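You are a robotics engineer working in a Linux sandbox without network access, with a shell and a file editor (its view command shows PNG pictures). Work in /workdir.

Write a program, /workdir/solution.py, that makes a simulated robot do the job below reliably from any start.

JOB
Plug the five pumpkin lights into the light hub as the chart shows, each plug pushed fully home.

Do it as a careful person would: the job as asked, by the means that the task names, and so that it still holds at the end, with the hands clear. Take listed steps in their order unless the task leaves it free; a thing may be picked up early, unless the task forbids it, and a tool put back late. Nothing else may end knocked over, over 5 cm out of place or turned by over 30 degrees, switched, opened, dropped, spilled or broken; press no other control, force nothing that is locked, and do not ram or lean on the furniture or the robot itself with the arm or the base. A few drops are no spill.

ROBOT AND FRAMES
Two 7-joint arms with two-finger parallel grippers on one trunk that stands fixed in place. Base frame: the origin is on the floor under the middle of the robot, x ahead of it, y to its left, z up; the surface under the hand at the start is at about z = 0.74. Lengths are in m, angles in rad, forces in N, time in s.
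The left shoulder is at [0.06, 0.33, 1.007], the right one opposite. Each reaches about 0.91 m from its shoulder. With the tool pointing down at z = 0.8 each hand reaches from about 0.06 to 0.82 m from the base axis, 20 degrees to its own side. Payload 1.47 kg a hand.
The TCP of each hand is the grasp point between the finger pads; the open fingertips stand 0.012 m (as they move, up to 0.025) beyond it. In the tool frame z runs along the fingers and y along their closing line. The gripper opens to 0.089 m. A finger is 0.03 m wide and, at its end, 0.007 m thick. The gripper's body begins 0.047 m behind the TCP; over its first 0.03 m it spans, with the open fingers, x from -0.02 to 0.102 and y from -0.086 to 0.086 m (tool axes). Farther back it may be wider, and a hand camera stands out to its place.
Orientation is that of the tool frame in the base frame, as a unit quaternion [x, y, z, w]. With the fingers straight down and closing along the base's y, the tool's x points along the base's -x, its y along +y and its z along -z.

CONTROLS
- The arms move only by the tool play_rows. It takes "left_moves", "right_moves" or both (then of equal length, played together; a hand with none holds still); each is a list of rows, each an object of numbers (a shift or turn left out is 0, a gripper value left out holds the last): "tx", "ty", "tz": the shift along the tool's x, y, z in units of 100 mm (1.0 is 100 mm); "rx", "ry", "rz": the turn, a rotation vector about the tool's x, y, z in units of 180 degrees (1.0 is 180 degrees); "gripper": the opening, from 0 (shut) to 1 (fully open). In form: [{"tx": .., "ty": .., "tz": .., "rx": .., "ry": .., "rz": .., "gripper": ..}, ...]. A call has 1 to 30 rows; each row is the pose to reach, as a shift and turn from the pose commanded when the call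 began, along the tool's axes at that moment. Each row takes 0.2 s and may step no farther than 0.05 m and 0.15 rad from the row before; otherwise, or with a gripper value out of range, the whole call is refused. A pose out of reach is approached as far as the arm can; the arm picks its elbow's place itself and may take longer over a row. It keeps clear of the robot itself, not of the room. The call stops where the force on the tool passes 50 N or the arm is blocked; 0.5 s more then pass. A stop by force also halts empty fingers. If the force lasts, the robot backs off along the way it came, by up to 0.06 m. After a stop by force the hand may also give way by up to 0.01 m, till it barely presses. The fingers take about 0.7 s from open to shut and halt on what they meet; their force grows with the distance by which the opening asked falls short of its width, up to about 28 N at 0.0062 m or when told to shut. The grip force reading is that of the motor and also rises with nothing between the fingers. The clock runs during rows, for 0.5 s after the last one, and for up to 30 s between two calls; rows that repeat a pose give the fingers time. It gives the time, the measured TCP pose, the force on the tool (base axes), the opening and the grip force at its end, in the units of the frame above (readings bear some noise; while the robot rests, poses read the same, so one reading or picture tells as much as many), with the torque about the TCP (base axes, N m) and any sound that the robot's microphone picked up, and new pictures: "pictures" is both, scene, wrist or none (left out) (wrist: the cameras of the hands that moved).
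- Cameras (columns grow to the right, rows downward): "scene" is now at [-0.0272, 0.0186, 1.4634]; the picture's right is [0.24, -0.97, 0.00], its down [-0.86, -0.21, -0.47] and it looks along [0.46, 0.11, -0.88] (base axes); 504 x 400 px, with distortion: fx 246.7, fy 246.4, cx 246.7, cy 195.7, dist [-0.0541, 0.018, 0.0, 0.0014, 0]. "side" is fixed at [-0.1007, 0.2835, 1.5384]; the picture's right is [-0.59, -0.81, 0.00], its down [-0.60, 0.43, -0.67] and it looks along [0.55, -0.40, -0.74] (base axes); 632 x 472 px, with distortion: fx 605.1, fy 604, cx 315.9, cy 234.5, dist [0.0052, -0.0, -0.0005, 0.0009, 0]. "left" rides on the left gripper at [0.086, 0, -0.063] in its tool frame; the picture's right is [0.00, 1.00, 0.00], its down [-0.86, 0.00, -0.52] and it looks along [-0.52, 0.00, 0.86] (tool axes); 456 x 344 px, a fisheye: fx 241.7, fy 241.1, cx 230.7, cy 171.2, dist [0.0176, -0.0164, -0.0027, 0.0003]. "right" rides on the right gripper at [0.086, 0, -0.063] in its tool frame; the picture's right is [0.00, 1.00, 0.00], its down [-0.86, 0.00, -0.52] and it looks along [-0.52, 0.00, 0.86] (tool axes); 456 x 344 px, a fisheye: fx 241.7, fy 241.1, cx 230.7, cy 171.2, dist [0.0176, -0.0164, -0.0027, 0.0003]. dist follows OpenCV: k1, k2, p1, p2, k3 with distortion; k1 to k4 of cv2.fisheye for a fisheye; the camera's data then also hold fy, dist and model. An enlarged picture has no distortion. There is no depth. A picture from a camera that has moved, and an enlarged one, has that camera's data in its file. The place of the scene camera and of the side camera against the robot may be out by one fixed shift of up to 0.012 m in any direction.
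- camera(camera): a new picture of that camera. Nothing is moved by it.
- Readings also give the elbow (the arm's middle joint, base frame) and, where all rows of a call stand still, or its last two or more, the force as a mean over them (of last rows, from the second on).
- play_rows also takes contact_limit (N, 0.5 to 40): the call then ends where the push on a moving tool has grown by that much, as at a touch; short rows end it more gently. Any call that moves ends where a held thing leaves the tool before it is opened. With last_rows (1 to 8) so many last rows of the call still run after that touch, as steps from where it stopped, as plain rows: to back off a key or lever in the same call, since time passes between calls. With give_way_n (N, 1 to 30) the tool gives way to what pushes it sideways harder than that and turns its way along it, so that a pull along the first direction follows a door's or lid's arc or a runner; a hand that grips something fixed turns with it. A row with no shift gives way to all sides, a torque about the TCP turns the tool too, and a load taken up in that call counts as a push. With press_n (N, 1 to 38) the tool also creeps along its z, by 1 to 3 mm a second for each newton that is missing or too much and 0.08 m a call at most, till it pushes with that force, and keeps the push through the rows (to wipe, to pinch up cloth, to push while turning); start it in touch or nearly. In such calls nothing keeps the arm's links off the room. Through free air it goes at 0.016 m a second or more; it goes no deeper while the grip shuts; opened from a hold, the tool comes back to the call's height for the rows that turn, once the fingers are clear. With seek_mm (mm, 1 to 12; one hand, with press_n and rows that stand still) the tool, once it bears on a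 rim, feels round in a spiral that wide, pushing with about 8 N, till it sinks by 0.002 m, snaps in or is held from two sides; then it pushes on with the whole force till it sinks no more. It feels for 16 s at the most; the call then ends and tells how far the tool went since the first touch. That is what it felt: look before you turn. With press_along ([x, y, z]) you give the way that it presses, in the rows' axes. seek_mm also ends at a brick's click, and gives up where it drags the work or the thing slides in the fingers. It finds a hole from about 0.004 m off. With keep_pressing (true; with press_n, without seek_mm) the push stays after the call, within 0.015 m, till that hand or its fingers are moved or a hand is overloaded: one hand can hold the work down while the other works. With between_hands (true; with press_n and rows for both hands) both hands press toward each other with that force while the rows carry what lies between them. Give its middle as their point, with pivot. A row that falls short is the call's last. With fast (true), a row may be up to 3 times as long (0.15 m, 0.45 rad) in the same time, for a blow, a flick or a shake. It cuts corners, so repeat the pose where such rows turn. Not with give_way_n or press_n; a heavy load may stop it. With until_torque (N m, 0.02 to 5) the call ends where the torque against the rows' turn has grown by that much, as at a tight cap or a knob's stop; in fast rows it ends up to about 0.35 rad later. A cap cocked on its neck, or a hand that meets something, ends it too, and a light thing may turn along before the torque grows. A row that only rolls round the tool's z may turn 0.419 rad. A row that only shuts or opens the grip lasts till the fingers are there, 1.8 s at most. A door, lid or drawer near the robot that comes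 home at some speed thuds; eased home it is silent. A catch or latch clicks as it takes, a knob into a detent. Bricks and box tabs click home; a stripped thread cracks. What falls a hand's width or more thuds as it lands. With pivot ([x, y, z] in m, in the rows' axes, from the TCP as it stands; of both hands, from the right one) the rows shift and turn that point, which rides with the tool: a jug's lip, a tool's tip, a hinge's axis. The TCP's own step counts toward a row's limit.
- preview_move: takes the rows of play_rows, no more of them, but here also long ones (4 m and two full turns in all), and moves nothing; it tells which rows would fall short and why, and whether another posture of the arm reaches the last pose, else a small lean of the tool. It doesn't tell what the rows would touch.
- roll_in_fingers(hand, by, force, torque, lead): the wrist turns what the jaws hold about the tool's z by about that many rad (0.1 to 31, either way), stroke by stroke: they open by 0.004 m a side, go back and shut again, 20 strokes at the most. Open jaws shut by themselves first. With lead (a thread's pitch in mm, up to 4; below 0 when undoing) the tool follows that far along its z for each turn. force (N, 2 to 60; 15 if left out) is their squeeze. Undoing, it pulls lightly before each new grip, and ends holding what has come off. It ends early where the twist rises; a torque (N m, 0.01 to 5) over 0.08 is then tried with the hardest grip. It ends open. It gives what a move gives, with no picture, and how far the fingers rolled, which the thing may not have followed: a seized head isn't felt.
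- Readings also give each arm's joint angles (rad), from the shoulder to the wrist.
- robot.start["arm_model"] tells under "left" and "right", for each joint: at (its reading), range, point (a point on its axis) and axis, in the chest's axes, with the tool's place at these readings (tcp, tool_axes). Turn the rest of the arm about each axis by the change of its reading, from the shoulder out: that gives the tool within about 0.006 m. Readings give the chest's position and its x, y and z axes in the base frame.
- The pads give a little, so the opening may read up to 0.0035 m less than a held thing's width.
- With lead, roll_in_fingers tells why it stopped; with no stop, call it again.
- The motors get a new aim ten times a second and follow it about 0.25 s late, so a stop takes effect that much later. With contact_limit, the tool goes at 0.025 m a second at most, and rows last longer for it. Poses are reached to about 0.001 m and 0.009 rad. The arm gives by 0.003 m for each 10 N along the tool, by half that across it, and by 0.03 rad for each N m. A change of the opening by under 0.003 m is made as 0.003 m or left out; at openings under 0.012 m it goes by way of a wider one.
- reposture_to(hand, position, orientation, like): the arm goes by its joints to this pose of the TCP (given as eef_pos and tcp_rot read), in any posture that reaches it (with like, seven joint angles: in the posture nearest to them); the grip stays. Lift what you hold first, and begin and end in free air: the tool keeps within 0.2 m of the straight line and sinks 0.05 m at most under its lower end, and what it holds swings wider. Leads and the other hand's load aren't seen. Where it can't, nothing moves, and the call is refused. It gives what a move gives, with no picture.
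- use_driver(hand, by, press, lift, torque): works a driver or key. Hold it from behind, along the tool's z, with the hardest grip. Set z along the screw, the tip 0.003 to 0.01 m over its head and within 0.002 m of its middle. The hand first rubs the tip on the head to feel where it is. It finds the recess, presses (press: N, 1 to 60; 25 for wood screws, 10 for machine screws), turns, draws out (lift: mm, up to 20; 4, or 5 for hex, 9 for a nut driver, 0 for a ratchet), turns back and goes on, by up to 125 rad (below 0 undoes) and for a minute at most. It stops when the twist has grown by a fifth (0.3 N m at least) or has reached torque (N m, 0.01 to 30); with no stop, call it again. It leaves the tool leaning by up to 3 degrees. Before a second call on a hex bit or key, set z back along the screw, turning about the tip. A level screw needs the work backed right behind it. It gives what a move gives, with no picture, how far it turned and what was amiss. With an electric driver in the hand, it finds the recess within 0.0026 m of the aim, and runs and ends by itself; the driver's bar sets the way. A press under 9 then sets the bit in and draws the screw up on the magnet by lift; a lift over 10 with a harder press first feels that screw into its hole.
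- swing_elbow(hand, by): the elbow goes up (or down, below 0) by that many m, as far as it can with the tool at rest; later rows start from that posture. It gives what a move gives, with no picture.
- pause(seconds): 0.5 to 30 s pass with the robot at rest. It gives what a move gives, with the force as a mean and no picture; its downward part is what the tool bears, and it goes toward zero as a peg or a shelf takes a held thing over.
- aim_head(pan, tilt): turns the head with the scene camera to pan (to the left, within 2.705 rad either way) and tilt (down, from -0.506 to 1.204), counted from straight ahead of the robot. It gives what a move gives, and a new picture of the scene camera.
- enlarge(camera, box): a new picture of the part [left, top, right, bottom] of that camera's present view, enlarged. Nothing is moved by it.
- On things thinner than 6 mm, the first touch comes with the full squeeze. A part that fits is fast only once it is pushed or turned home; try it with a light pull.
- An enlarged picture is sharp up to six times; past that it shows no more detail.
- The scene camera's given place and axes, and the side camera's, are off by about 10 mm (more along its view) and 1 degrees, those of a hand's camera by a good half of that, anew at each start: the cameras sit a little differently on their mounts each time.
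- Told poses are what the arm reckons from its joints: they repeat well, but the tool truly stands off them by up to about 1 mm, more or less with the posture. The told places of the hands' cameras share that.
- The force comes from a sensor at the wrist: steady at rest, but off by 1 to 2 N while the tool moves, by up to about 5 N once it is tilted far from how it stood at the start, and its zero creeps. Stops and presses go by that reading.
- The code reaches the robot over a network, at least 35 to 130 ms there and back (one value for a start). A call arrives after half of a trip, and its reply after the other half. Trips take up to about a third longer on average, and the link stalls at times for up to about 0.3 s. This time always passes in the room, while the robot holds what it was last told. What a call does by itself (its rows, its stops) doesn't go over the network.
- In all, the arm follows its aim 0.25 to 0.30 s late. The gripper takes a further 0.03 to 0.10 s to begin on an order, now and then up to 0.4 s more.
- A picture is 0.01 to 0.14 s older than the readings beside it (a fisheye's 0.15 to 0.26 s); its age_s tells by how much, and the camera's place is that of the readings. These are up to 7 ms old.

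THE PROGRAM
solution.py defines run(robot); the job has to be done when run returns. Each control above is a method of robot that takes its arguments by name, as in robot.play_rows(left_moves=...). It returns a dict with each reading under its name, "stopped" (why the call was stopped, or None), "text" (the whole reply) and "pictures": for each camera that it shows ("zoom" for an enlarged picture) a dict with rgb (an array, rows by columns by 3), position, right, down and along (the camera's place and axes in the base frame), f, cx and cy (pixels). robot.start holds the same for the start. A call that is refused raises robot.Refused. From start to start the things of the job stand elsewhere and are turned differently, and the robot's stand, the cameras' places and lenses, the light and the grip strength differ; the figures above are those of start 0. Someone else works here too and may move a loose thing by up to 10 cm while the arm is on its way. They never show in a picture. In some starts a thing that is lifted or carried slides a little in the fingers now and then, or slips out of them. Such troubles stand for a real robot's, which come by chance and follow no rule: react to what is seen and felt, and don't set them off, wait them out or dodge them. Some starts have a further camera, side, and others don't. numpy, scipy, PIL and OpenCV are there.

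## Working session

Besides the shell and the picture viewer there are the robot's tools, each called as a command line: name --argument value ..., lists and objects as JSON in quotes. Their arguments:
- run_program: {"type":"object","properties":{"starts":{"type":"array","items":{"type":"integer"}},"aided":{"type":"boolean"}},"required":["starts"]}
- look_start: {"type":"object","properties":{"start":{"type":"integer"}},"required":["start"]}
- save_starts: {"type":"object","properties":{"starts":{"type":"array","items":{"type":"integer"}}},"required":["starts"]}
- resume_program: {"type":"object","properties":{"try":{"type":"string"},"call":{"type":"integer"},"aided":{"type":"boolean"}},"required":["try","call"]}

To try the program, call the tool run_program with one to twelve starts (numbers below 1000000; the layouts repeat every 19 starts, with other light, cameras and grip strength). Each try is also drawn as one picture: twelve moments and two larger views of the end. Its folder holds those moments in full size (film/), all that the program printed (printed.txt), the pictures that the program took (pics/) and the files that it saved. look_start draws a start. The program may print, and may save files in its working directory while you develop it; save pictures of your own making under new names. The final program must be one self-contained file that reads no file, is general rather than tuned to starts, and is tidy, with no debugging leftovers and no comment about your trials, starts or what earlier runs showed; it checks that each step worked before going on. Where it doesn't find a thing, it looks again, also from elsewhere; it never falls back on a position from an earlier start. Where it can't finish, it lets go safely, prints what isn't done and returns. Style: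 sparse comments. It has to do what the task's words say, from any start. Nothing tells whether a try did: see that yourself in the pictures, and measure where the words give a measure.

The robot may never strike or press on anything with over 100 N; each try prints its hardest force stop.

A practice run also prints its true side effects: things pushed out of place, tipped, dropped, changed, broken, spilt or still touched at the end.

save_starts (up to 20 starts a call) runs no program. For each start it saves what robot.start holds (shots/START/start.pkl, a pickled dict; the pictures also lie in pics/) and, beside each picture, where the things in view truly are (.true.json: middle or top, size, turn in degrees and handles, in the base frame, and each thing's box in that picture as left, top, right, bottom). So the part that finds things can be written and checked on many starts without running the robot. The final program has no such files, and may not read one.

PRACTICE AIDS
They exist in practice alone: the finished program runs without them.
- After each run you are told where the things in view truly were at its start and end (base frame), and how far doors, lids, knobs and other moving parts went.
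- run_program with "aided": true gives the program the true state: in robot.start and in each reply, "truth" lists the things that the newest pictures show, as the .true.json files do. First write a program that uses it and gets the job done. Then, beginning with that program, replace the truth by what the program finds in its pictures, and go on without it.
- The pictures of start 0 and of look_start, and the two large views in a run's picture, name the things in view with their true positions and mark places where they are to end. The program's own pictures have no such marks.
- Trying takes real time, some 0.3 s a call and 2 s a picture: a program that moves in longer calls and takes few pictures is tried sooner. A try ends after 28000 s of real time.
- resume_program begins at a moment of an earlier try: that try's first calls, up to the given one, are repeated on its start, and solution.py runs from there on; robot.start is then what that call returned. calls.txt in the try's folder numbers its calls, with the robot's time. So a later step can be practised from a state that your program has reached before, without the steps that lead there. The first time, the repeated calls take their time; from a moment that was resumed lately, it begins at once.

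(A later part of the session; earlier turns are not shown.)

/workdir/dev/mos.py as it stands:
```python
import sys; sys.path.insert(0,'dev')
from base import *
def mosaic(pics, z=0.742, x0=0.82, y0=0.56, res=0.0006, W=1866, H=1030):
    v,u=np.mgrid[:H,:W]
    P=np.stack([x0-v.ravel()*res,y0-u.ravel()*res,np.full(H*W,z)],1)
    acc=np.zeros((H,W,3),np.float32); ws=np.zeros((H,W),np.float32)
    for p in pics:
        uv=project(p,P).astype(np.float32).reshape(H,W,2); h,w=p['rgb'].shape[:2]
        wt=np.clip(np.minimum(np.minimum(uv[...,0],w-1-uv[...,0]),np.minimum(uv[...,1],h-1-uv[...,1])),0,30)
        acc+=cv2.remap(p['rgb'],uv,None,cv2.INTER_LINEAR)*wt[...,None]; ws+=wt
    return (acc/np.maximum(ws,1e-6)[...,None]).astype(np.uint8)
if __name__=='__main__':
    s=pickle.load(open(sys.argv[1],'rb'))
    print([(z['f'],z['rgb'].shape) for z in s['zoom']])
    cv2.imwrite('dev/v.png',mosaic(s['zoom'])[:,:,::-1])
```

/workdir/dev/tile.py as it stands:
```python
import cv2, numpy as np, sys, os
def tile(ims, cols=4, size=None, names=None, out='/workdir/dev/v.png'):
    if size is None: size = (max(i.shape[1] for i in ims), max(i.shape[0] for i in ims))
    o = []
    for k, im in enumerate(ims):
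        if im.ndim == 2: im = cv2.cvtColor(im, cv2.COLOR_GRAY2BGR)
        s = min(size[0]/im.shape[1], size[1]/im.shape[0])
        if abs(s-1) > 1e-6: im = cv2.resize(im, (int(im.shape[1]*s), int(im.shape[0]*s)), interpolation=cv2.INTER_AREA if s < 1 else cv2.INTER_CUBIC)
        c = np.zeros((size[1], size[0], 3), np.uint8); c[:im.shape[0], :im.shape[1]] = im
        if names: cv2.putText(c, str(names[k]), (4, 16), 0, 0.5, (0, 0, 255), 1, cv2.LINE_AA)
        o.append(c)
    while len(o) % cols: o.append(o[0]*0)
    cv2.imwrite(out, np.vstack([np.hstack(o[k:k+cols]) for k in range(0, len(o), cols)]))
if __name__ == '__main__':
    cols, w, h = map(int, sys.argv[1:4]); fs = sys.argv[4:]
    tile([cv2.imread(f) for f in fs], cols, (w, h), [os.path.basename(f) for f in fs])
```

run_program --starts '[10,11,12,13,14,15,16,17,18]' --aided true

```text
start 10: the program crashed; ended at 5 s after 7 calls; force stops 0; side effects: none; picture: runs/007_start10/film.png
truly, at the start (base frame, m): orange pumpkin lead middle [0.409, 0.084, 0.742]; orange pumpkin plug middle [0.523, -0.123, 0.747], turned -96.0 degrees; white pumpkin lead middle [0.412, 0.069, 0.743]; white pumpkin plug middle [0.499, -0.072, 0.747], turned -96.0 degrees; green pumpkin lead middle [0.449, 0.025, 0.743]; green pumpkin plug middle [0.514, -0.035, 0.747], turned -86.0 degrees; blue pumpkin lead middle [0.368, -0.287, 0.744]; blue pumpkin plug middle [0.427, -0.219, 0.747], turned -84.0 degrees; yellow pumpkin lead middle [0.372, -0.323, 0.742]; yellow pumpkin plug middle [0.457, -0.181, 0.747], turned -84.0 degrees; blue pumpkin light middle [0.511, -0.316, 0.776], turned -85.0 degrees; yellow pumpkin light middle [0.554, -0.419, 0.776], turned -85.0 degrees; green pumpkin light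 middle [0.58, 0.078, 0.776], turned -86.0 degrees; white pumpkin light middle [0.578, 0.168, 0.776], turned -92.0 degrees
truly, at the end (base frame, m): orange pumpkin lead middle [0.409, 0.084, 0.742]; orange pumpkin plug middle [0.523, -0.123, 0.747], turned -96.0 degrees; white pumpkin lead middle [0.412, 0.069, 0.743]; white pumpkin plug middle [0.499, -0.072, 0.747], turned -96.0 degrees; green pumpkin lead middle [0.449, 0.025, 0.743]; green pumpkin plug middle [0.514, -0.035, 0.747], turned -86.0 degrees; blue pumpkin lead middle [0.368, -0.287, 0.744]; blue pumpkin plug middle [0.427, -0.219, 0.747], turned -84.0 degrees; yellow pumpkin lead middle [0.372, -0.323, 0.742]; yellow pumpkin plug middle [0.457, -0.181, 0.747], turned -84.0 degrees; yellow pumpkin light middle [0.554, -0.419, 0.776], turned -85.0 degrees; blue pumpkin light middle [0.511, -0.316, 0.776], turned -85.0 degrees
None
69 145 431 284
Traceback (most recent call last):
  File "solution.py", line 70, in run
    z = robot.enlarge(camera='scene', box=[u, v, u+96, v+76])
Refused: 509 is not a number from 0 to 504

start 11: the program ran to its end; ended at 6 s after 15 calls; force stops 0; side effects: none; picture: runs/007_start11/film.png
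truly, at the start (base frame, m): orange pumpkin lead middle [0.415, 0.047, 0.716]; orange pumpkin plug middle [0.531, -0.152, 0.747], turned -88.0 degrees; white pumpkin lead middle [0.518, 0.072, 0.742]; white pumpkin plug middle [0.603, -0.067, 0.747], turned -92.0 degrees; green pumpkin lead middle [0.459, -0.048, 0.744]; green pumpkin plug middle [0.524, -0.106, 0.747], turned -85.0 degrees; blue pumpkin lead middle [0.529, -0.26, 0.743]; blue pumpkin plug middle [0.598, -0.202, 0.747], turned -93.0 degrees; yellow pumpkin lead middle [0.479, -0.302, 0.742]; yellow pumpkin plug middle [0.601, -0.164, 0.747], turned -101.0 degrees; orange pumpkin light middle [0.589, 0.23, 0.776], turned -88.0 degrees; green pumpkin light middle [0.588, 0.008, 0.776], turned -85.0 degrees; blue pumpkin light middle [0.666, -0.31, 0.776], turned -93.0 degrees; yellow pumpkin light middle [0.628, -0.418, 0.776], turned -101.0 degrees; white pumpkin light middle [0.686, 0.173, 0.776], turned -92.0 degrees
truly, at the end (base frame, m): orange pumpkin lead middle [0.415, 0.047, 0.716]; orange pumpkin plug middle [0.531, -0.152, 0.747], turned -88.0 degrees; white pumpkin lead middle [0.518, 0.072, 0.742]; white pumpkin plug middle [0.603, -0.067, 0.747], turned -92.0 degrees; green pumpkin lead middle [0.459, -0.048, 0.744]; green pumpkin plug middle [0.524, -0.106, 0.747], turned -85.0 degrees; blue pumpkin lead middle [0.529, -0.26, 0.743]; blue pumpkin plug middle [0.598, -0.202, 0.747], turned -93.0 degrees; yellow pumpkin lead middle [0.479, -0.302, 0.742]; yellow pumpkin plug middle [0.601, -0.164, 0.747], turned -101.0 degrees
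None
76 148 424 281

start 12: the program ran to its end; ended at 6 s after 11 calls; force stops 0; side effects: none; picture: runs/007_start12/film.png
truly, at the start (base frame, m): orange pumpkin lead middle [0.365, 0.051, 0.743]; orange pumpkin plug middle [0.518, -0.126, 0.747], turned -79.0 degrees; white pumpkin lead middle [0.418, 0.045, 0.743]; white pumpkin plug middle [0.518, -0.084, 0.747], turned -86.0 degrees; green pumpkin lead middle [0.375, 0.028, 0.744]; green pumpkin plug middle [0.439, -0.029, 0.748], turned -87.0 degrees; blue pumpkin lead middle [0.365, -0.27, 0.744]; blue pumpkin plug middle [0.418, -0.198, 0.748], turned -80.0 degrees; yellow pumpkin lead middle [0.421, -0.303, 0.742]; yellow pumpkin plug middle [0.515, -0.163, 0.747], turned -88.0 degrees; green pumpkin light middle [0.506, 0.064, 0.776], turned -95.0 degrees; blue pumpkin light middle [0.51, -0.286, 0.776], turned -79.0 degrees; white pumpkin light middle [0.574, 0.164, 0.776], turned -86.0 degrees; orange pumpkin light middle [0.516, 0.26, 0.776], turned -79.0 degrees; yellow pumpkin light middle [0.598, -0.405, 0.776], turned -88.0 degrees
truly, at the end (base frame, m): orange pumpkin lead middle [0.365, 0.051, 0.743]; orange pumpkin plug middle [0.518, -0.126, 0.747], turned -79.0 degrees; white pumpkin lead middle [0.418, 0.045, 0.743]; white pumpkin plug middle [0.518, -0.084, 0.747], turned -86.0 degrees; green pumpkin lead middle [0.375, 0.028, 0.744]; green pumpkin plug middle [0.439, -0.029, 0.748], turned -87.0 degrees; blue pumpkin lead middle [0.365, -0.27, 0.744]; blue pumpkin plug middle [0.418, -0.198, 0.748], turned -80.0 degrees; yellow pumpkin lead middle [0.421, -0.303, 0.742]; yellow pumpkin plug middle [0.515, -0.163, 0.747], turned -88.0 degrees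; blue pumpkin light middle [0.51, -0.286, 0.776], turned -79.0 degrees; yellow pumpkin light middle [0.598, -0.405, 0.776], turned -88.0 degrees
None
106 157 392 266

start 13: the program ran to its end; ended at 6 s after 11 calls; force stops 0; side effects: none; picture: runs/007_start13/film.png
truly, at the start (base frame, m): orange pumpkin lead middle [0.407, 0.129, 0.742]; orange pumpkin plug middle [0.527, -0.075, 0.747], turned -89.0 degrees; white pumpkin lead middle [0.465, 0.108, 0.742]; white pumpkin plug middle [0.556, -0.028, 0.747], turned -90.0 degrees; green pumpkin lead middle [0.509, 0.102, 0.743]; green pumpkin plug middle [0.558, 0.029, 0.747], turned -99.0 degrees; blue pumpkin lead middle [0.425, -0.232, 0.745]; blue pumpkin plug middle [0.465, -0.152, 0.748], turned -73.0 degrees; yellow pumpkin lead middle [0.465, -0.271, 0.742]; yellow pumpkin plug middle [0.553, -0.127, 0.747], turned -86.0 degrees; blue pumpkin light middle [0.574, -0.23, 0.776], turned -73.0 degrees; yellow pumpkin light middle [0.645, -0.367, 0.776], turned -86.0 degrees; white pumpkin light middle [0.63, 0.215, 0.776], turned -90.0 degrees; orange pumpkin light middle [0.592, 0.306, 0.776], turned -89.0 degrees; green pumpkin light middle [0.648, 0.124, 0.776], turned -99.0 degrees
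truly, at the end (base frame, m): orange pumpkin lead middle [0.407, 0.129, 0.742]; orange pumpkin plug middle [0.527, -0.075, 0.747], turned -89.0 degrees; white pumpkin lead middle [0.465, 0.108, 0.742]; white pumpkin plug middle [0.556, -0.028, 0.747], turned -90.0 degrees; green pumpkin lead middle [0.509, 0.102, 0.743]; green pumpkin plug middle [0.558, 0.029, 0.747], turned -99.0 degrees; blue pumpkin lead middle [0.425, -0.232, 0.745]; blue pumpkin plug middle [0.465, -0.152, 0.748], turned -73.0 degrees; yellow pumpkin lead middle [0.465, -0.271, 0.742]; yellow pumpkin plug middle [0.553, -0.127, 0.747], turned -86.0 degrees
None
99 154 401 269

start 14: the program ran to its end; ended at 6 s after 11 calls; force stops 0; side effects: none; picture: runs/007_start14/film.png
truly, at the start (base frame, m): orange pumpkin lead middle [0.366, 0.146, 0.742]; orange pumpkin plug middle [0.463, -0.067, 0.747], turned -96.0 degrees; white pumpkin lead middle [0.365, 0.11, 0.744]; white pumpkin plug middle [0.456, -0.028, 0.747], turned -90.0 degrees; green pumpkin lead middle [0.411, 0.082, 0.743]; green pumpkin plug middle [0.47, 0.018, 0.747], turned -90.0 degrees; blue pumpkin lead middle [0.361, -0.257, 0.744]; blue pumpkin plug middle [0.413, -0.183, 0.747], turned -79.0 degrees; yellow pumpkin lead middle [0.368, -0.252, 0.742]; yellow pumpkin plug middle [0.474, -0.121, 0.747], turned -93.0 degrees; green pumpkin light middle [0.545, 0.124, 0.776], turned -90.0 degrees; white pumpkin light middle [0.53, 0.215, 0.776], turned -90.0 degrees; blue pumpkin light middle [0.505, -0.27, 0.776], turned -78.0 degrees; orange pumpkin light middle [0.573, 0.303, 0.776], turned -95.0 degrees; yellow pumpkin light middle [0.534, -0.369, 0.776], turned -93.0 degrees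; plug chart middle [0.762, -0.029, 0.873], turned -71.0 degrees
truly, at the end (base frame, m): orange pumpkin lead middle [0.366, 0.146, 0.742]; orange pumpkin plug middle [0.463, -0.067, 0.747], turned -96.0 degrees; white pumpkin lead middle [0.365, 0.11, 0.744]; white pumpkin plug middle [0.456, -0.028, 0.747], turned -90.0 degrees; green pumpkin lead middle [0.411, 0.082, 0.743]; green pumpkin plug middle [0.47, 0.018, 0.747], turned -90.0 degrees; blue pumpkin lead middle [0.361, -0.257, 0.744]; blue pumpkin plug middle [0.413, -0.183, 0.747], turned -79.0 degrees; yellow pumpkin lead middle [0.368, -0.252, 0.742]; yellow pumpkin plug middle [0.474, -0.121, 0.747], turned -93.0 degrees; yellow pumpkin light middle [0.534, -0.369, 0.776], turned -93.0 degrees; blue pumpkin light middle [0.505, -0.27, 0.776], turned -78.0 degrees
None
112 158 387 263

start 15: the program crashed; ended at 5 s after 7 calls; force stops 0; side effects: none; picture: runs/007_start15/film.png
truly, at the start (base frame, m): orange pumpkin lead middle [0.361, 0.126, 0.742]; orange pumpkin plug middle [0.493, -0.071, 0.747], turned -85.0 degrees; white pumpkin lead middle [0.379, 0.108, 0.742]; white pumpkin plug middle [0.471, -0.028, 0.747], turned -89.0 degrees; green pumpkin lead middle [0.434, 0.062, 0.743]; green pumpkin plug middle [0.501, 0.006, 0.747], turned -82.0 degrees; blue pumpkin lead middle [0.368, -0.259, 0.743]; blue pumpkin plug middle [0.393, -0.173, 0.747], turned -60.0 degrees; yellow pumpkin lead middle [0.524, -0.251, 0.743]; yellow pumpkin plug middle [0.522, -0.123, 0.747], turned -82.0 degrees; white pumpkin light middle [0.543, 0.216, 0.776], turned -89.0 degrees; green pumpkin light middle [0.561, 0.122, 0.776], turned -82.0 degrees; orange pumpkin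 light middle [0.536, 0.313, 0.776], turned -85.0 degrees; blue pumpkin light middle [0.51, -0.225, 0.776], turned -60.0 degrees; plug chart middle [0.808, 0.042, 0.873], turned -89.0 degrees
truly, at the end (base frame, m): orange pumpkin lead middle [0.361, 0.126, 0.742]; orange pumpkin plug middle [0.493, -0.071, 0.747], turned -85.0 degrees; white pumpkin lead middle [0.379, 0.108, 0.742]; white pumpkin plug middle [0.471, -0.028, 0.747], turned -89.0 degrees; green pumpkin lead middle [0.434, 0.062, 0.743]; green pumpkin plug middle [0.501, 0.006, 0.747], turned -82.0 degrees; blue pumpkin lead middle [0.368, -0.259, 0.743]; blue pumpkin plug middle [0.393, -0.173, 0.747], turned -60.0 degrees; yellow pumpkin lead middle [0.524, -0.251, 0.743]; yellow pumpkin plug middle [0.522, -0.123, 0.747], turned -82.0 degrees; orange pumpkin light middle [0.536, 0.313, 0.776], turned -85.0 degrees
None
67 146 433 286
Traceback (most recent call last):
  File "solution.py", line 70, in run
    z = robot.enlarge(camera='scene', box=[u, v, u+96, v+76])
Refused: 507 is not a number from 0 to 504

start 16: the program ran to its end; ended at 6 s after 11 calls; force stops 0; side effects: none; picture: runs/007_start16/film.png
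truly, at the start (base frame, m): orange pumpkin lead middle [0.408, 0.191, 0.742]; orange pumpkin plug middle [0.521, -0.017, 0.747], turned -91.0 degrees; white pumpkin lead middle [0.453, 0.159, 0.742]; white pumpkin plug middle [0.54, 0.021, 0.747], turned -91.0 degrees; green pumpkin lead middle [0.496, 0.132, 0.743]; green pumpkin plug middle [0.556, 0.068, 0.747], turned -90.0 degrees; blue pumpkin lead middle [0.437, -0.18, 0.744]; blue pumpkin plug middle [0.502, -0.115, 0.747], turned -85.0 degrees; yellow pumpkin lead middle [0.451, -0.188, 0.743]; yellow pumpkin plug middle [0.559, -0.058, 0.747], turned -92.0 degrees; white pumpkin light middle [0.62, 0.262, 0.776], turned -91.0 degrees; orange pumpkin light middle [0.6, 0.361, 0.776], turned -91.0 degrees; green pumpkin light middle [0.63, 0.175, 0.776], turned -90.0 degrees; blue pumpkin light middle [0.577, -0.218, 0.776], turned -89.0 degrees
truly, at the end (base frame, m): orange pumpkin lead middle [0.408, 0.191, 0.742]; orange pumpkin plug middle [0.521, -0.017, 0.747], turned -91.0 degrees; white pumpkin lead middle [0.453, 0.159, 0.742]; white pumpkin plug middle [0.54, 0.021, 0.747], turned -91.0 degrees; green pumpkin lead middle [0.496, 0.132, 0.743]; green pumpkin plug middle [0.556, 0.068, 0.747], turned -90.0 degrees; blue pumpkin lead middle [0.437, -0.18, 0.744]; blue pumpkin plug middle [0.502, -0.115, 0.747], turned -85.0 degrees; yellow pumpkin lead middle [0.451, -0.188, 0.743]; yellow pumpkin plug middle [0.559, -0.058, 0.747], turned -92.0 degrees
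None
106 156 392 266

start 17: the program ran to its end; ended at 5 s after 11 calls; force stops 0; side effects: none; picture: runs/007_start17/film.png
truly, at the start (base frame, m): orange pumpkin lead middle [0.36, 0.089, 0.742]; orange pumpkin plug middle [0.474, -0.117, 0.747], turned -92.0 degrees; white pumpkin lead middle [0.424, 0.08, 0.743]; white pumpkin plug middle [0.503, -0.065, 0.747], turned -95.0 degrees; green pumpkin lead middle [0.379, 0.075, 0.743]; green pumpkin plug middle [0.426, -0.002, 0.748], turned -107.0 degrees; blue pumpkin lead middle [0.387, -0.316, 0.743]; blue pumpkin plug middle [0.427, -0.236, 0.747], turned -70.0 degrees; yellow pumpkin lead middle [0.36, -0.332, 0.742]; yellow pumpkin plug middle [0.441, -0.184, 0.747], turned -83.0 degrees; green pumpkin light middle [0.512, 0.072, 0.776], turned -109.0 degrees; white pumpkin light middle [0.597, 0.171, 0.776], turned -95.0 degrees; orange pumpkin light middle [0.556, 0.26, 0.776], turned -91.0 degrees; blue pumpkin light middle [0.532, -0.308, 0.776], turned -70.0 degrees; yellow pumpkin light middle [0.545, -0.418, 0.776], turned -83.0 degrees; plug chart middle [0.808, -0.133, 0.873], turned -106.0 degrees
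truly, at the end (base frame, m): orange pumpkin lead middle [0.36, 0.089, 0.742]; orange pumpkin plug middle [0.474, -0.117, 0.747], turned -92.0 degrees; white pumpkin lead middle [0.424, 0.08, 0.743]; white pumpkin plug middle [0.503, -0.065, 0.747], turned -95.0 degrees; green pumpkin lead middle [0.379, 0.075, 0.743]; green pumpkin plug middle [0.426, -0.002, 0.748], turned -107.0 degrees; blue pumpkin lead middle [0.387, -0.316, 0.743]; blue pumpkin plug middle [0.427, -0.236, 0.747], turned -70.0 degrees; yellow pumpkin lead middle [0.36, -0.332, 0.742]; yellow pumpkin plug middle [0.441, -0.184, 0.747], turned -83.0 degrees; yellow pumpkin light middle [0.545, -0.418, 0.776], turned -83.0 degrees; blue pumpkin light middle [0.532, -0.308, 0.776], turned -70.0 degrees
None
101 155 398 268

start 18: the program ran to its end; ended at 6 s after 18 calls; force stops 0; side effects: none; picture: runs/007_start18/film.png
truly, at the start (base frame, m): orange pumpkin lead middle [0.341, 0.211, 0.738]; orange pumpkin plug middle [0.434, -0.006, 0.747], turned -96.0 degrees; white pumpkin lead middle [0.416, 0.197, 0.743]; white pumpkin plug middle [0.495, 0.034, 0.747], turned -96.0 degrees; green pumpkin lead middle [0.364, 0.122, 0.743]; green pumpkin plug middle [0.412, 0.049, 0.747], turned -99.0 degrees; blue pumpkin lead middle [0.44, -0.19, 0.743]; blue pumpkin plug middle [0.501, -0.124, 0.747], turned -86.0 degrees; yellow pumpkin lead middle [0.41, -0.195, 0.742]; yellow pumpkin plug middle [0.515, -0.063, 0.747], turned -93.0 degrees; green pumpkin light middle [0.503, 0.143, 0.776], turned -99.0 degrees; blue pumpkin light middle [0.582, -0.222, 0.776], turned -86.0 degrees; white pumpkin light middle [0.594, 0.268, 0.776], turned -96.0 degrees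; orange pumpkin light middle [0.549, 0.363, 0.776], turned -96.0 degrees; yellow pumpkin light middle [0.577, -0.312, 0.776], turned -93.0 degrees; plug chart middle [0.834, -0.127, 0.873], turned -90.0 degrees
truly, at the end (base frame, m): orange pumpkin lead middle [0.341, 0.211, 0.738]; orange pumpkin plug middle [0.434, -0.006, 0.747], turned -96.0 degrees; white pumpkin lead middle [0.416, 0.197, 0.743]; white pumpkin plug middle [0.495, 0.034, 0.747], turned -96.0 degrees; green pumpkin lead middle [0.364, 0.122, 0.743]; green pumpkin plug middle [0.412, 0.049, 0.747], turned -99.0 degrees; blue pumpkin lead middle [0.44, -0.19, 0.743]; blue pumpkin plug middle [0.501, -0.124, 0.747], turned -86.0 degrees; yellow pumpkin lead middle [0.41, -0.195, 0.742]; yellow pumpkin plug middle [0.515, -0.063, 0.747], turned -93.0 degrees; orange pumpkin light middle [0.549, 0.363, 0.776], turned -96.0 degrees
None
61 143 440 288
```

```bash
cd /workdir; mkdir -p data; for i in $(seq 0 18); do cp runs/00[567]_start$i/survey.pkl data/s$i.pkl; done; python3 - <<'EOF'
import sys; sys.path.insert(0,'dev')
from mos import *
from tile import tile
ims=[]
for i in range(19):
    s=pickle.load(open(f'data/s{i}.pkl','rb'))
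    T=s['truth']; o=T['orange pumpkin plug']['centre']; gx=np.mean([T[c+' pumpkin plug']['centre'][0] for c in ('orange','white','yellow')])
    ims.append(mosaic(s['zoom'],x0=gx+0.2,y0=o[1]+0.46,res=0.0013,W=640,H=340)[:,:,::-1])
tile(ims[:9],3,None,list(range(9)),'dev/v1.png'); tile(ims[10:],3,None,list(range(10,19)),'dev/v2.png')
EOF
```

```text
cp: cannot stat 'runs/00[567]_start10/survey.pkl': No such file or directory
cp: cannot stat 'runs/00[567]_start15/survey.pkl': No such file or directory
Traceback (most recent call last):
  File "<stdin>", line 6, in <module>
FileNotFoundError: [Errno 2] No such file or directory: 'data/s10.pkl'
```

View /workdir/dev/v1.png

```text
The path /workdir/dev/v1.png does not exist. Please provide a valid path.
```

View /workdir/dev/v2.png

```text
The path /workdir/dev/v2.png does not exist. Please provide a valid path.
```

```bash
cd /workdir; sed -i "s/box=\[u, v, u+96, v+76\]/box=[min(u,408), v, min(u,408)+96, v+76]/" solution.py
```

```text
(no output)
```

run_program --starts '[10,15]' --aided true

```text
start 10: the program ran to its end; ended at 6 s after 18 calls; force stops 0; side effects: none; picture: runs/008_start10/film.png
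truly, at the start (base frame, m): orange pumpkin lead middle [0.409, 0.084, 0.742]; orange pumpkin plug middle [0.523, -0.123, 0.747], turned -96.0 degrees; white pumpkin lead middle [0.412, 0.069, 0.743]; white pumpkin plug middle [0.499, -0.072, 0.747], turned -96.0 degrees; green pumpkin lead middle [0.449, 0.025, 0.743]; green pumpkin plug middle [0.514, -0.035, 0.747], turned -86.0 degrees; blue pumpkin lead middle [0.368, -0.287, 0.744]; blue pumpkin plug middle [0.427, -0.219, 0.747], turned -84.0 degrees; yellow pumpkin lead middle [0.372, -0.323, 0.742]; yellow pumpkin plug middle [0.457, -0.181, 0.747], turned -84.0 degrees; blue pumpkin light middle [0.511, -0.316, 0.776], turned -85.0 degrees; yellow pumpkin light middle [0.554, -0.419, 0.776], turned -85.0 degrees; green pumpkin light middle [0.58, 0.078, 0.776], turned -86.0 degrees; white pumpkin light middle [0.578, 0.168, 0.776], turned -92.0 degrees
truly, at the end (base frame, m): orange pumpkin lead middle [0.409, 0.084, 0.742]; orange pumpkin plug middle [0.523, -0.123, 0.747], turned -96.0 degrees; white pumpkin lead middle [0.412, 0.069, 0.743]; white pumpkin plug middle [0.499, -0.072, 0.747], turned -96.0 degrees; green pumpkin lead middle [0.449, 0.025, 0.743]; green pumpkin plug middle [0.514, -0.035, 0.747], turned -86.0 degrees; blue pumpkin lead middle [0.368, -0.287, 0.744]; blue pumpkin plug middle [0.427, -0.219, 0.747], turned -84.0 degrees; yellow pumpkin lead middle [0.372, -0.323, 0.742]; yellow pumpkin plug middle [0.457, -0.181, 0.747], turned -84.0 degrees; yellow pumpkin light middle [0.554, -0.419, 0.776], turned -85.0 degrees; blue pumpkin light middle [0.511, -0.316, 0.776], turned -85.0 degrees
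None
69 146 431 285

start 15: the program ran to its end; ended at 6 s after 18 calls; force stops 0; side effects: none; picture: runs/008_start15/film.png
truly, at the start (base frame, m): orange pumpkin lead middle [0.361, 0.126, 0.742]; orange pumpkin plug middle [0.493, -0.071, 0.747], turned -85.0 degrees; white pumpkin lead middle [0.379, 0.108, 0.742]; white pumpkin plug middle [0.471, -0.028, 0.747], turned -89.0 degrees; green pumpkin lead middle [0.434, 0.062, 0.743]; green pumpkin plug middle [0.501, 0.006, 0.747], turned -82.0 degrees; blue pumpkin lead middle [0.368, -0.259, 0.743]; blue pumpkin plug middle [0.393, -0.173, 0.747], turned -60.0 degrees; yellow pumpkin lead middle [0.524, -0.251, 0.743]; yellow pumpkin plug middle [0.522, -0.123, 0.747], turned -82.0 degrees; white pumpkin light middle [0.543, 0.216, 0.776], turned -89.0 degrees; green pumpkin light middle [0.561, 0.122, 0.776], turned -82.0 degrees; orange pumpkin light middle [0.536, 0.313, 0.776], turned -85.0 degrees; blue pumpkin light middle [0.51, -0.225, 0.776], turned -60.0 degrees; plug chart middle [0.808, 0.042, 0.873], turned -89.0 degrees
truly, at the end (base frame, m): orange pumpkin lead middle [0.361, 0.126, 0.742]; orange pumpkin plug middle [0.493, -0.071, 0.747], turned -85.0 degrees; white pumpkin lead middle [0.379, 0.108, 0.742]; white pumpkin plug middle [0.471, -0.028, 0.747], turned -89.0 degrees; green pumpkin lead middle [0.434, 0.062, 0.743]; green pumpkin plug middle [0.501, 0.006, 0.747], turned -82.0 degrees; blue pumpkin lead middle [0.368, -0.259, 0.743]; blue pumpkin plug middle [0.393, -0.173, 0.747], turned -60.0 degrees; yellow pumpkin lead middle [0.524, -0.251, 0.743]; yellow pumpkin plug middle [0.522, -0.123, 0.747], turned -82.0 degrees; orange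 pumpkin light middle [0.536, 0.313, 0.776], turned -85.0 degrees
None
67 145 433 285
```

```bash
cd /workdir; for i in 10 15; do cp runs/008_start$i/survey.pkl data/s$i.pkl; done; python3 - <<'EOF'
import sys; sys.path.insert(0,'dev')
from mos import *
from tile import tile
ims=[]
for i in range(19):
    s=pickle.load(open(f'data/s{i}.pkl','rb'))
    T=s['truth']; o=T['orange pumpkin plug']['centre']; gx=np.mean([T[c+' pumpkin plug']['centre'][0] for c in ('orange','white','yellow')])
    ims.append(mosaic(s['zoom'],x0=gx+0.2,y0=o[1]+0.46,res=0.0013,W=640,H=340)[:,:,::-1])
tile(ims[:9],3,None,list(range(9)),'dev/v1.png'); tile(ims[10:],3,None,list(range(10,19)),'dev/v2.png')
EOF
```

```text
(no output)
```

View /workdir/dev/v1.png

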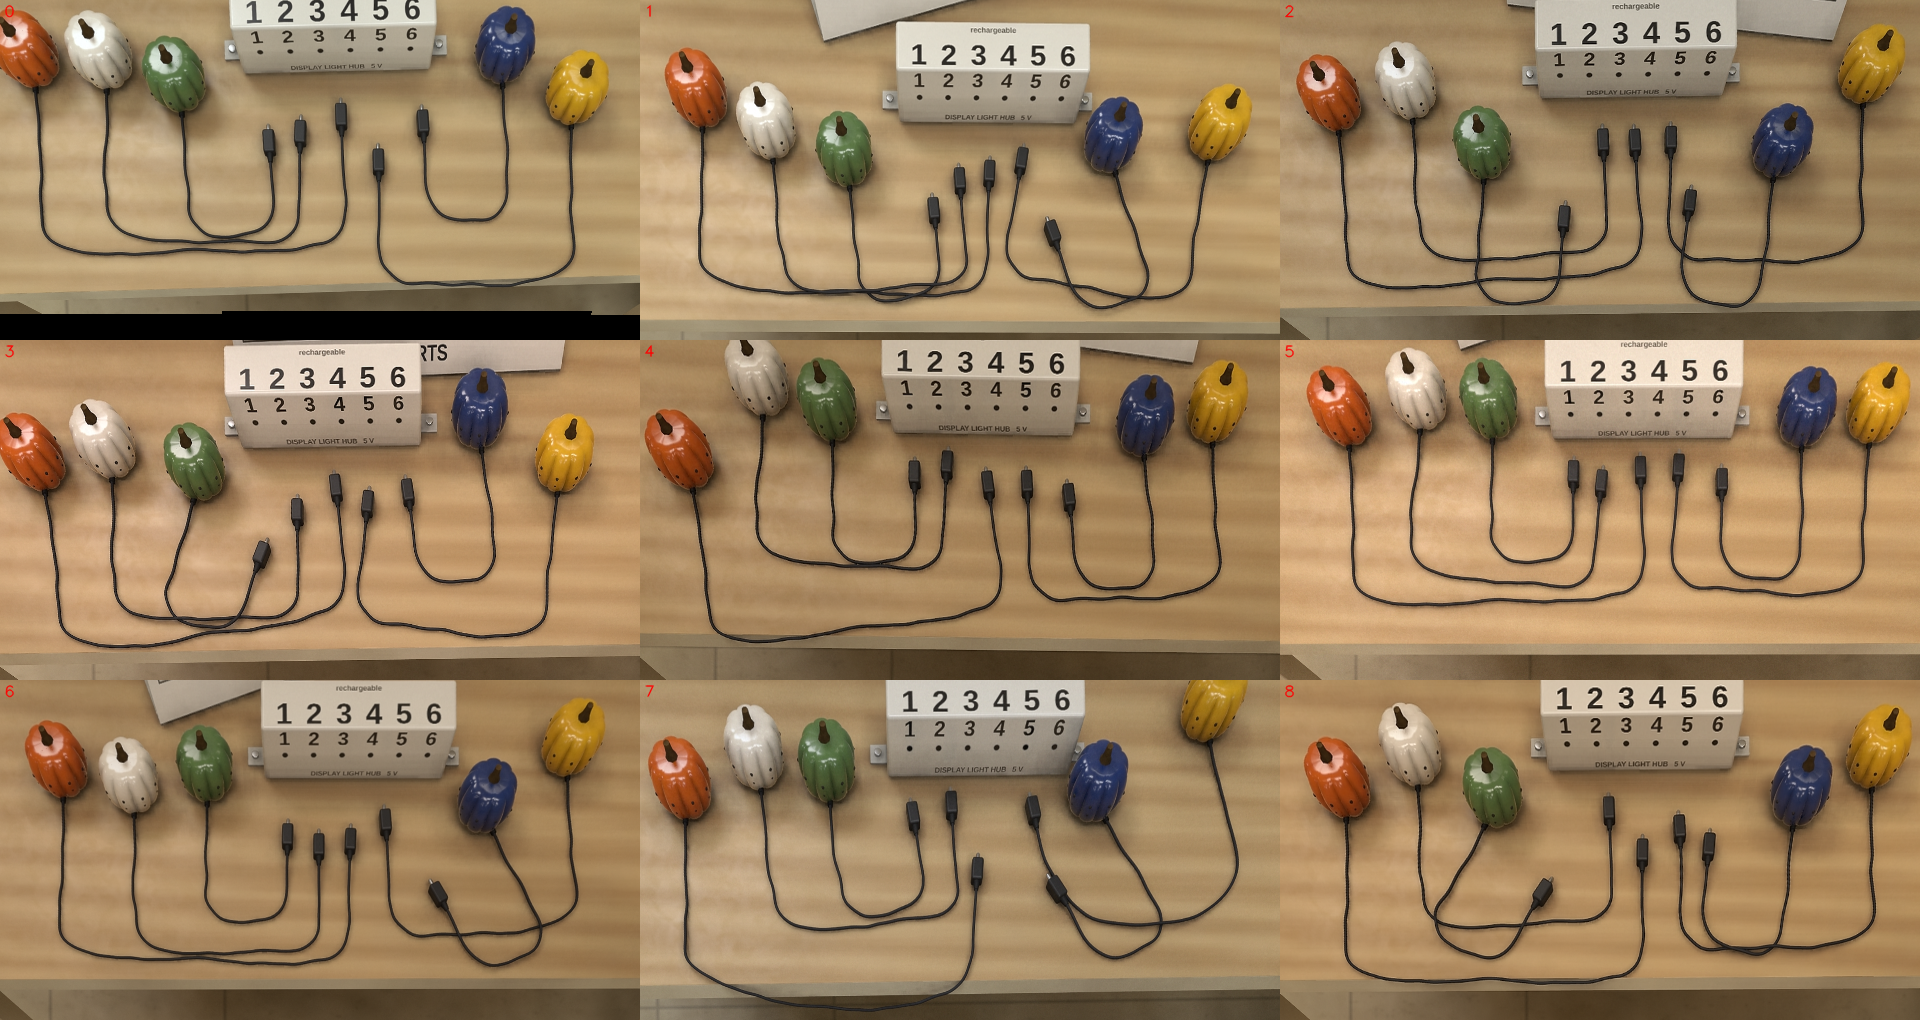

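View /workdir/dev/v2.png

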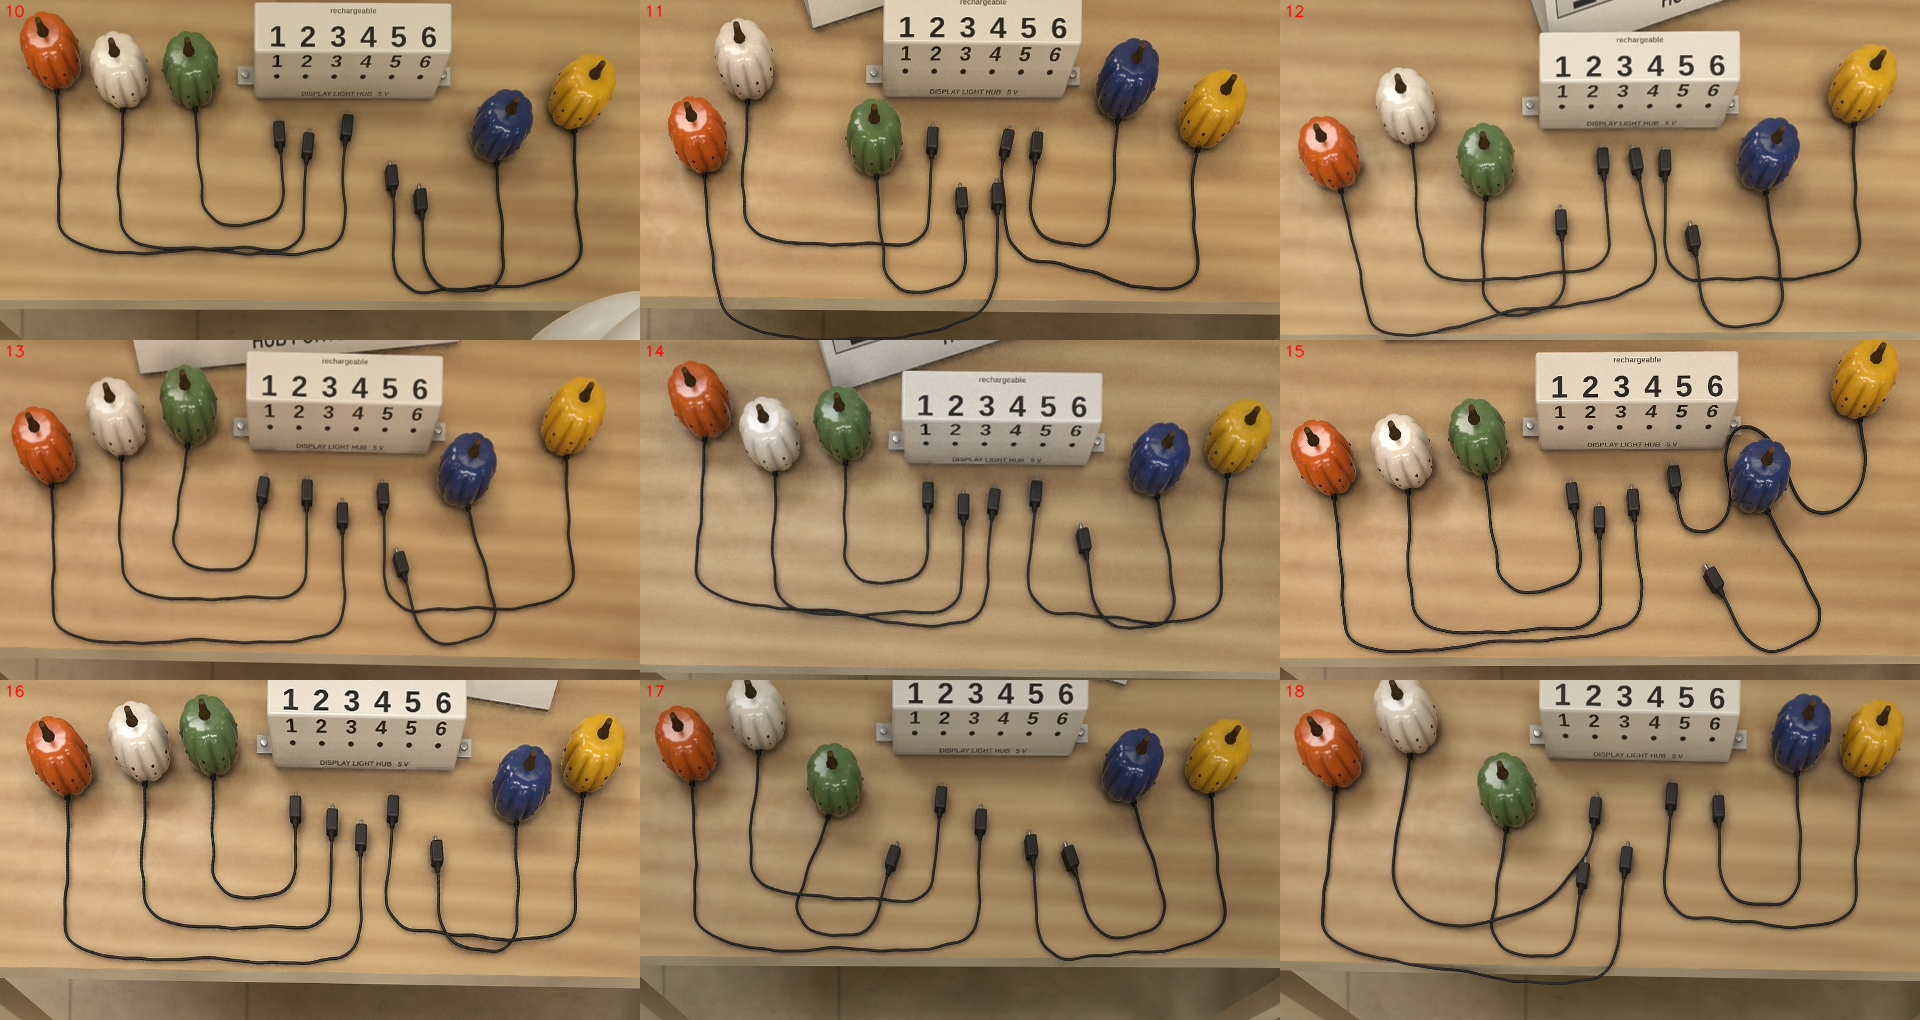

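```bash
cd /workdir; python3 - <<'EOF'
import sys; sys.path.insert(0,'dev')
from mos import *
from tile import tile
ims=[]
for i in (0,4,7,11,14,18):
    s=pickle.load(open(f'data/s{i}.pkl','rb')); ims.append(s['chart']['rgb'][:,:,::-1]); 
tile(ims,3,None,None)
for i in range(0,19,2):
    s=pickle.load(open(f'data/s{i}.pkl','rb')); s0=pickle.load(open(f'shots/{i}/start.pkl','rb'))
    import json
    T={}
    for c in ('scene','left','right','side'):
        for t in json.load(open(f'shots/{i}/pics/000_{c}.true.json'))['things']: T[t['name']]=t
    m=mosaic(s['zoom'],z=0.77,res=0.002,W=560,H=300); hsv=cv2.cvtColor(m.astype(np.float32)/255,cv2.COLOR_RGB2HSV)
    o=[]
    for c in ('orange','yellow','green','blue','white'):
        if c+' pumpkin light' not in T: continue
        x,y,_=T[c+' pumpkin light']['centre']; v,u=int((0.82-x)/0.002),int((0.56-y)/0.002)
        o.append(c[:3]+str(np.round(np.median(hsv[v-5:v+6,u-5:u+6].reshape(-1,3),0),2)))
    print(i,int(s['chart']['f']),' '.join(o),np.round(np.median(hsv[100:200].reshape(-1,3),0),2))
EOF
```

```text
0 634 ora[21.35  0.81  0.44] yel[40.99  0.84  0.64] gre[81.29  0.45  0.32] blu[232.5    0.38   0.28] whi[40.8   0.21  0.5 ] [37.06  0.39  0.67]
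2 635 ora[20.31  0.79  0.65] yel[41.1   0.86  0.59] gre[91.88  0.37  0.41] blu[227.37   0.49   0.29] whi[37.5   0.14  0.7 ] [35.08  0.4   0.61]
4 633 ora[20.79  0.89  0.53] yel[39.44  0.86  0.67] gre[78.    0.49  0.3 ] blu[231.43   0.42   0.27] whi[33.33  0.27  0.6 ] [33.16  0.46  0.65]
6 629 ora[16.8   0.49  0.75] yel[40.54  0.83  0.72] gre[83.33  0.38  0.4 ] blu[232.17   0.28   0.33] whi[33.16  0.16  0.82] [33.08  0.45  0.63]
8 629 yel[39.06  0.86  0.66] gre[78.95  0.35  0.45] blu[230.32   0.43   0.3 ] [32.86  0.47  0.69]
10 636 yel[41.8   0.87  0.79] gre[82.67  0.44  0.42] blu[226.45   0.43   0.32] whi[37.33  0.22  0.85] [34.74  0.46  0.66]
12 633 ora[15.37  0.36  0.95] yel[40.12  0.78  0.87] gre[81.08  0.4   0.41] blu[231.22   0.3    0.42] whi[33.85  0.15  0.92] [33.88  0.42  0.73]
14 630 ora[15.6   0.48  0.76] yel[41.19  0.74  0.76] gre[92.86  0.31  0.44] blu[229.33   0.34   0.4 ] whi[32.    0.06  0.89] [34.03  0.39  0.65]
16 630 ora[20.78  0.85  0.71] gre[83.27  0.43  0.41] blu[228.57   0.47   0.39] whi[32.61  0.19  0.82] [33.25  0.42  0.75]
18 633 ora[21.07  0.88  0.59] yel[40.85  0.8   0.77] gre[84.88  0.45  0.34] blu[228.33   0.46   0.36] whi[34.29  0.22  0.67] [34.05  0.42  0.65]
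```

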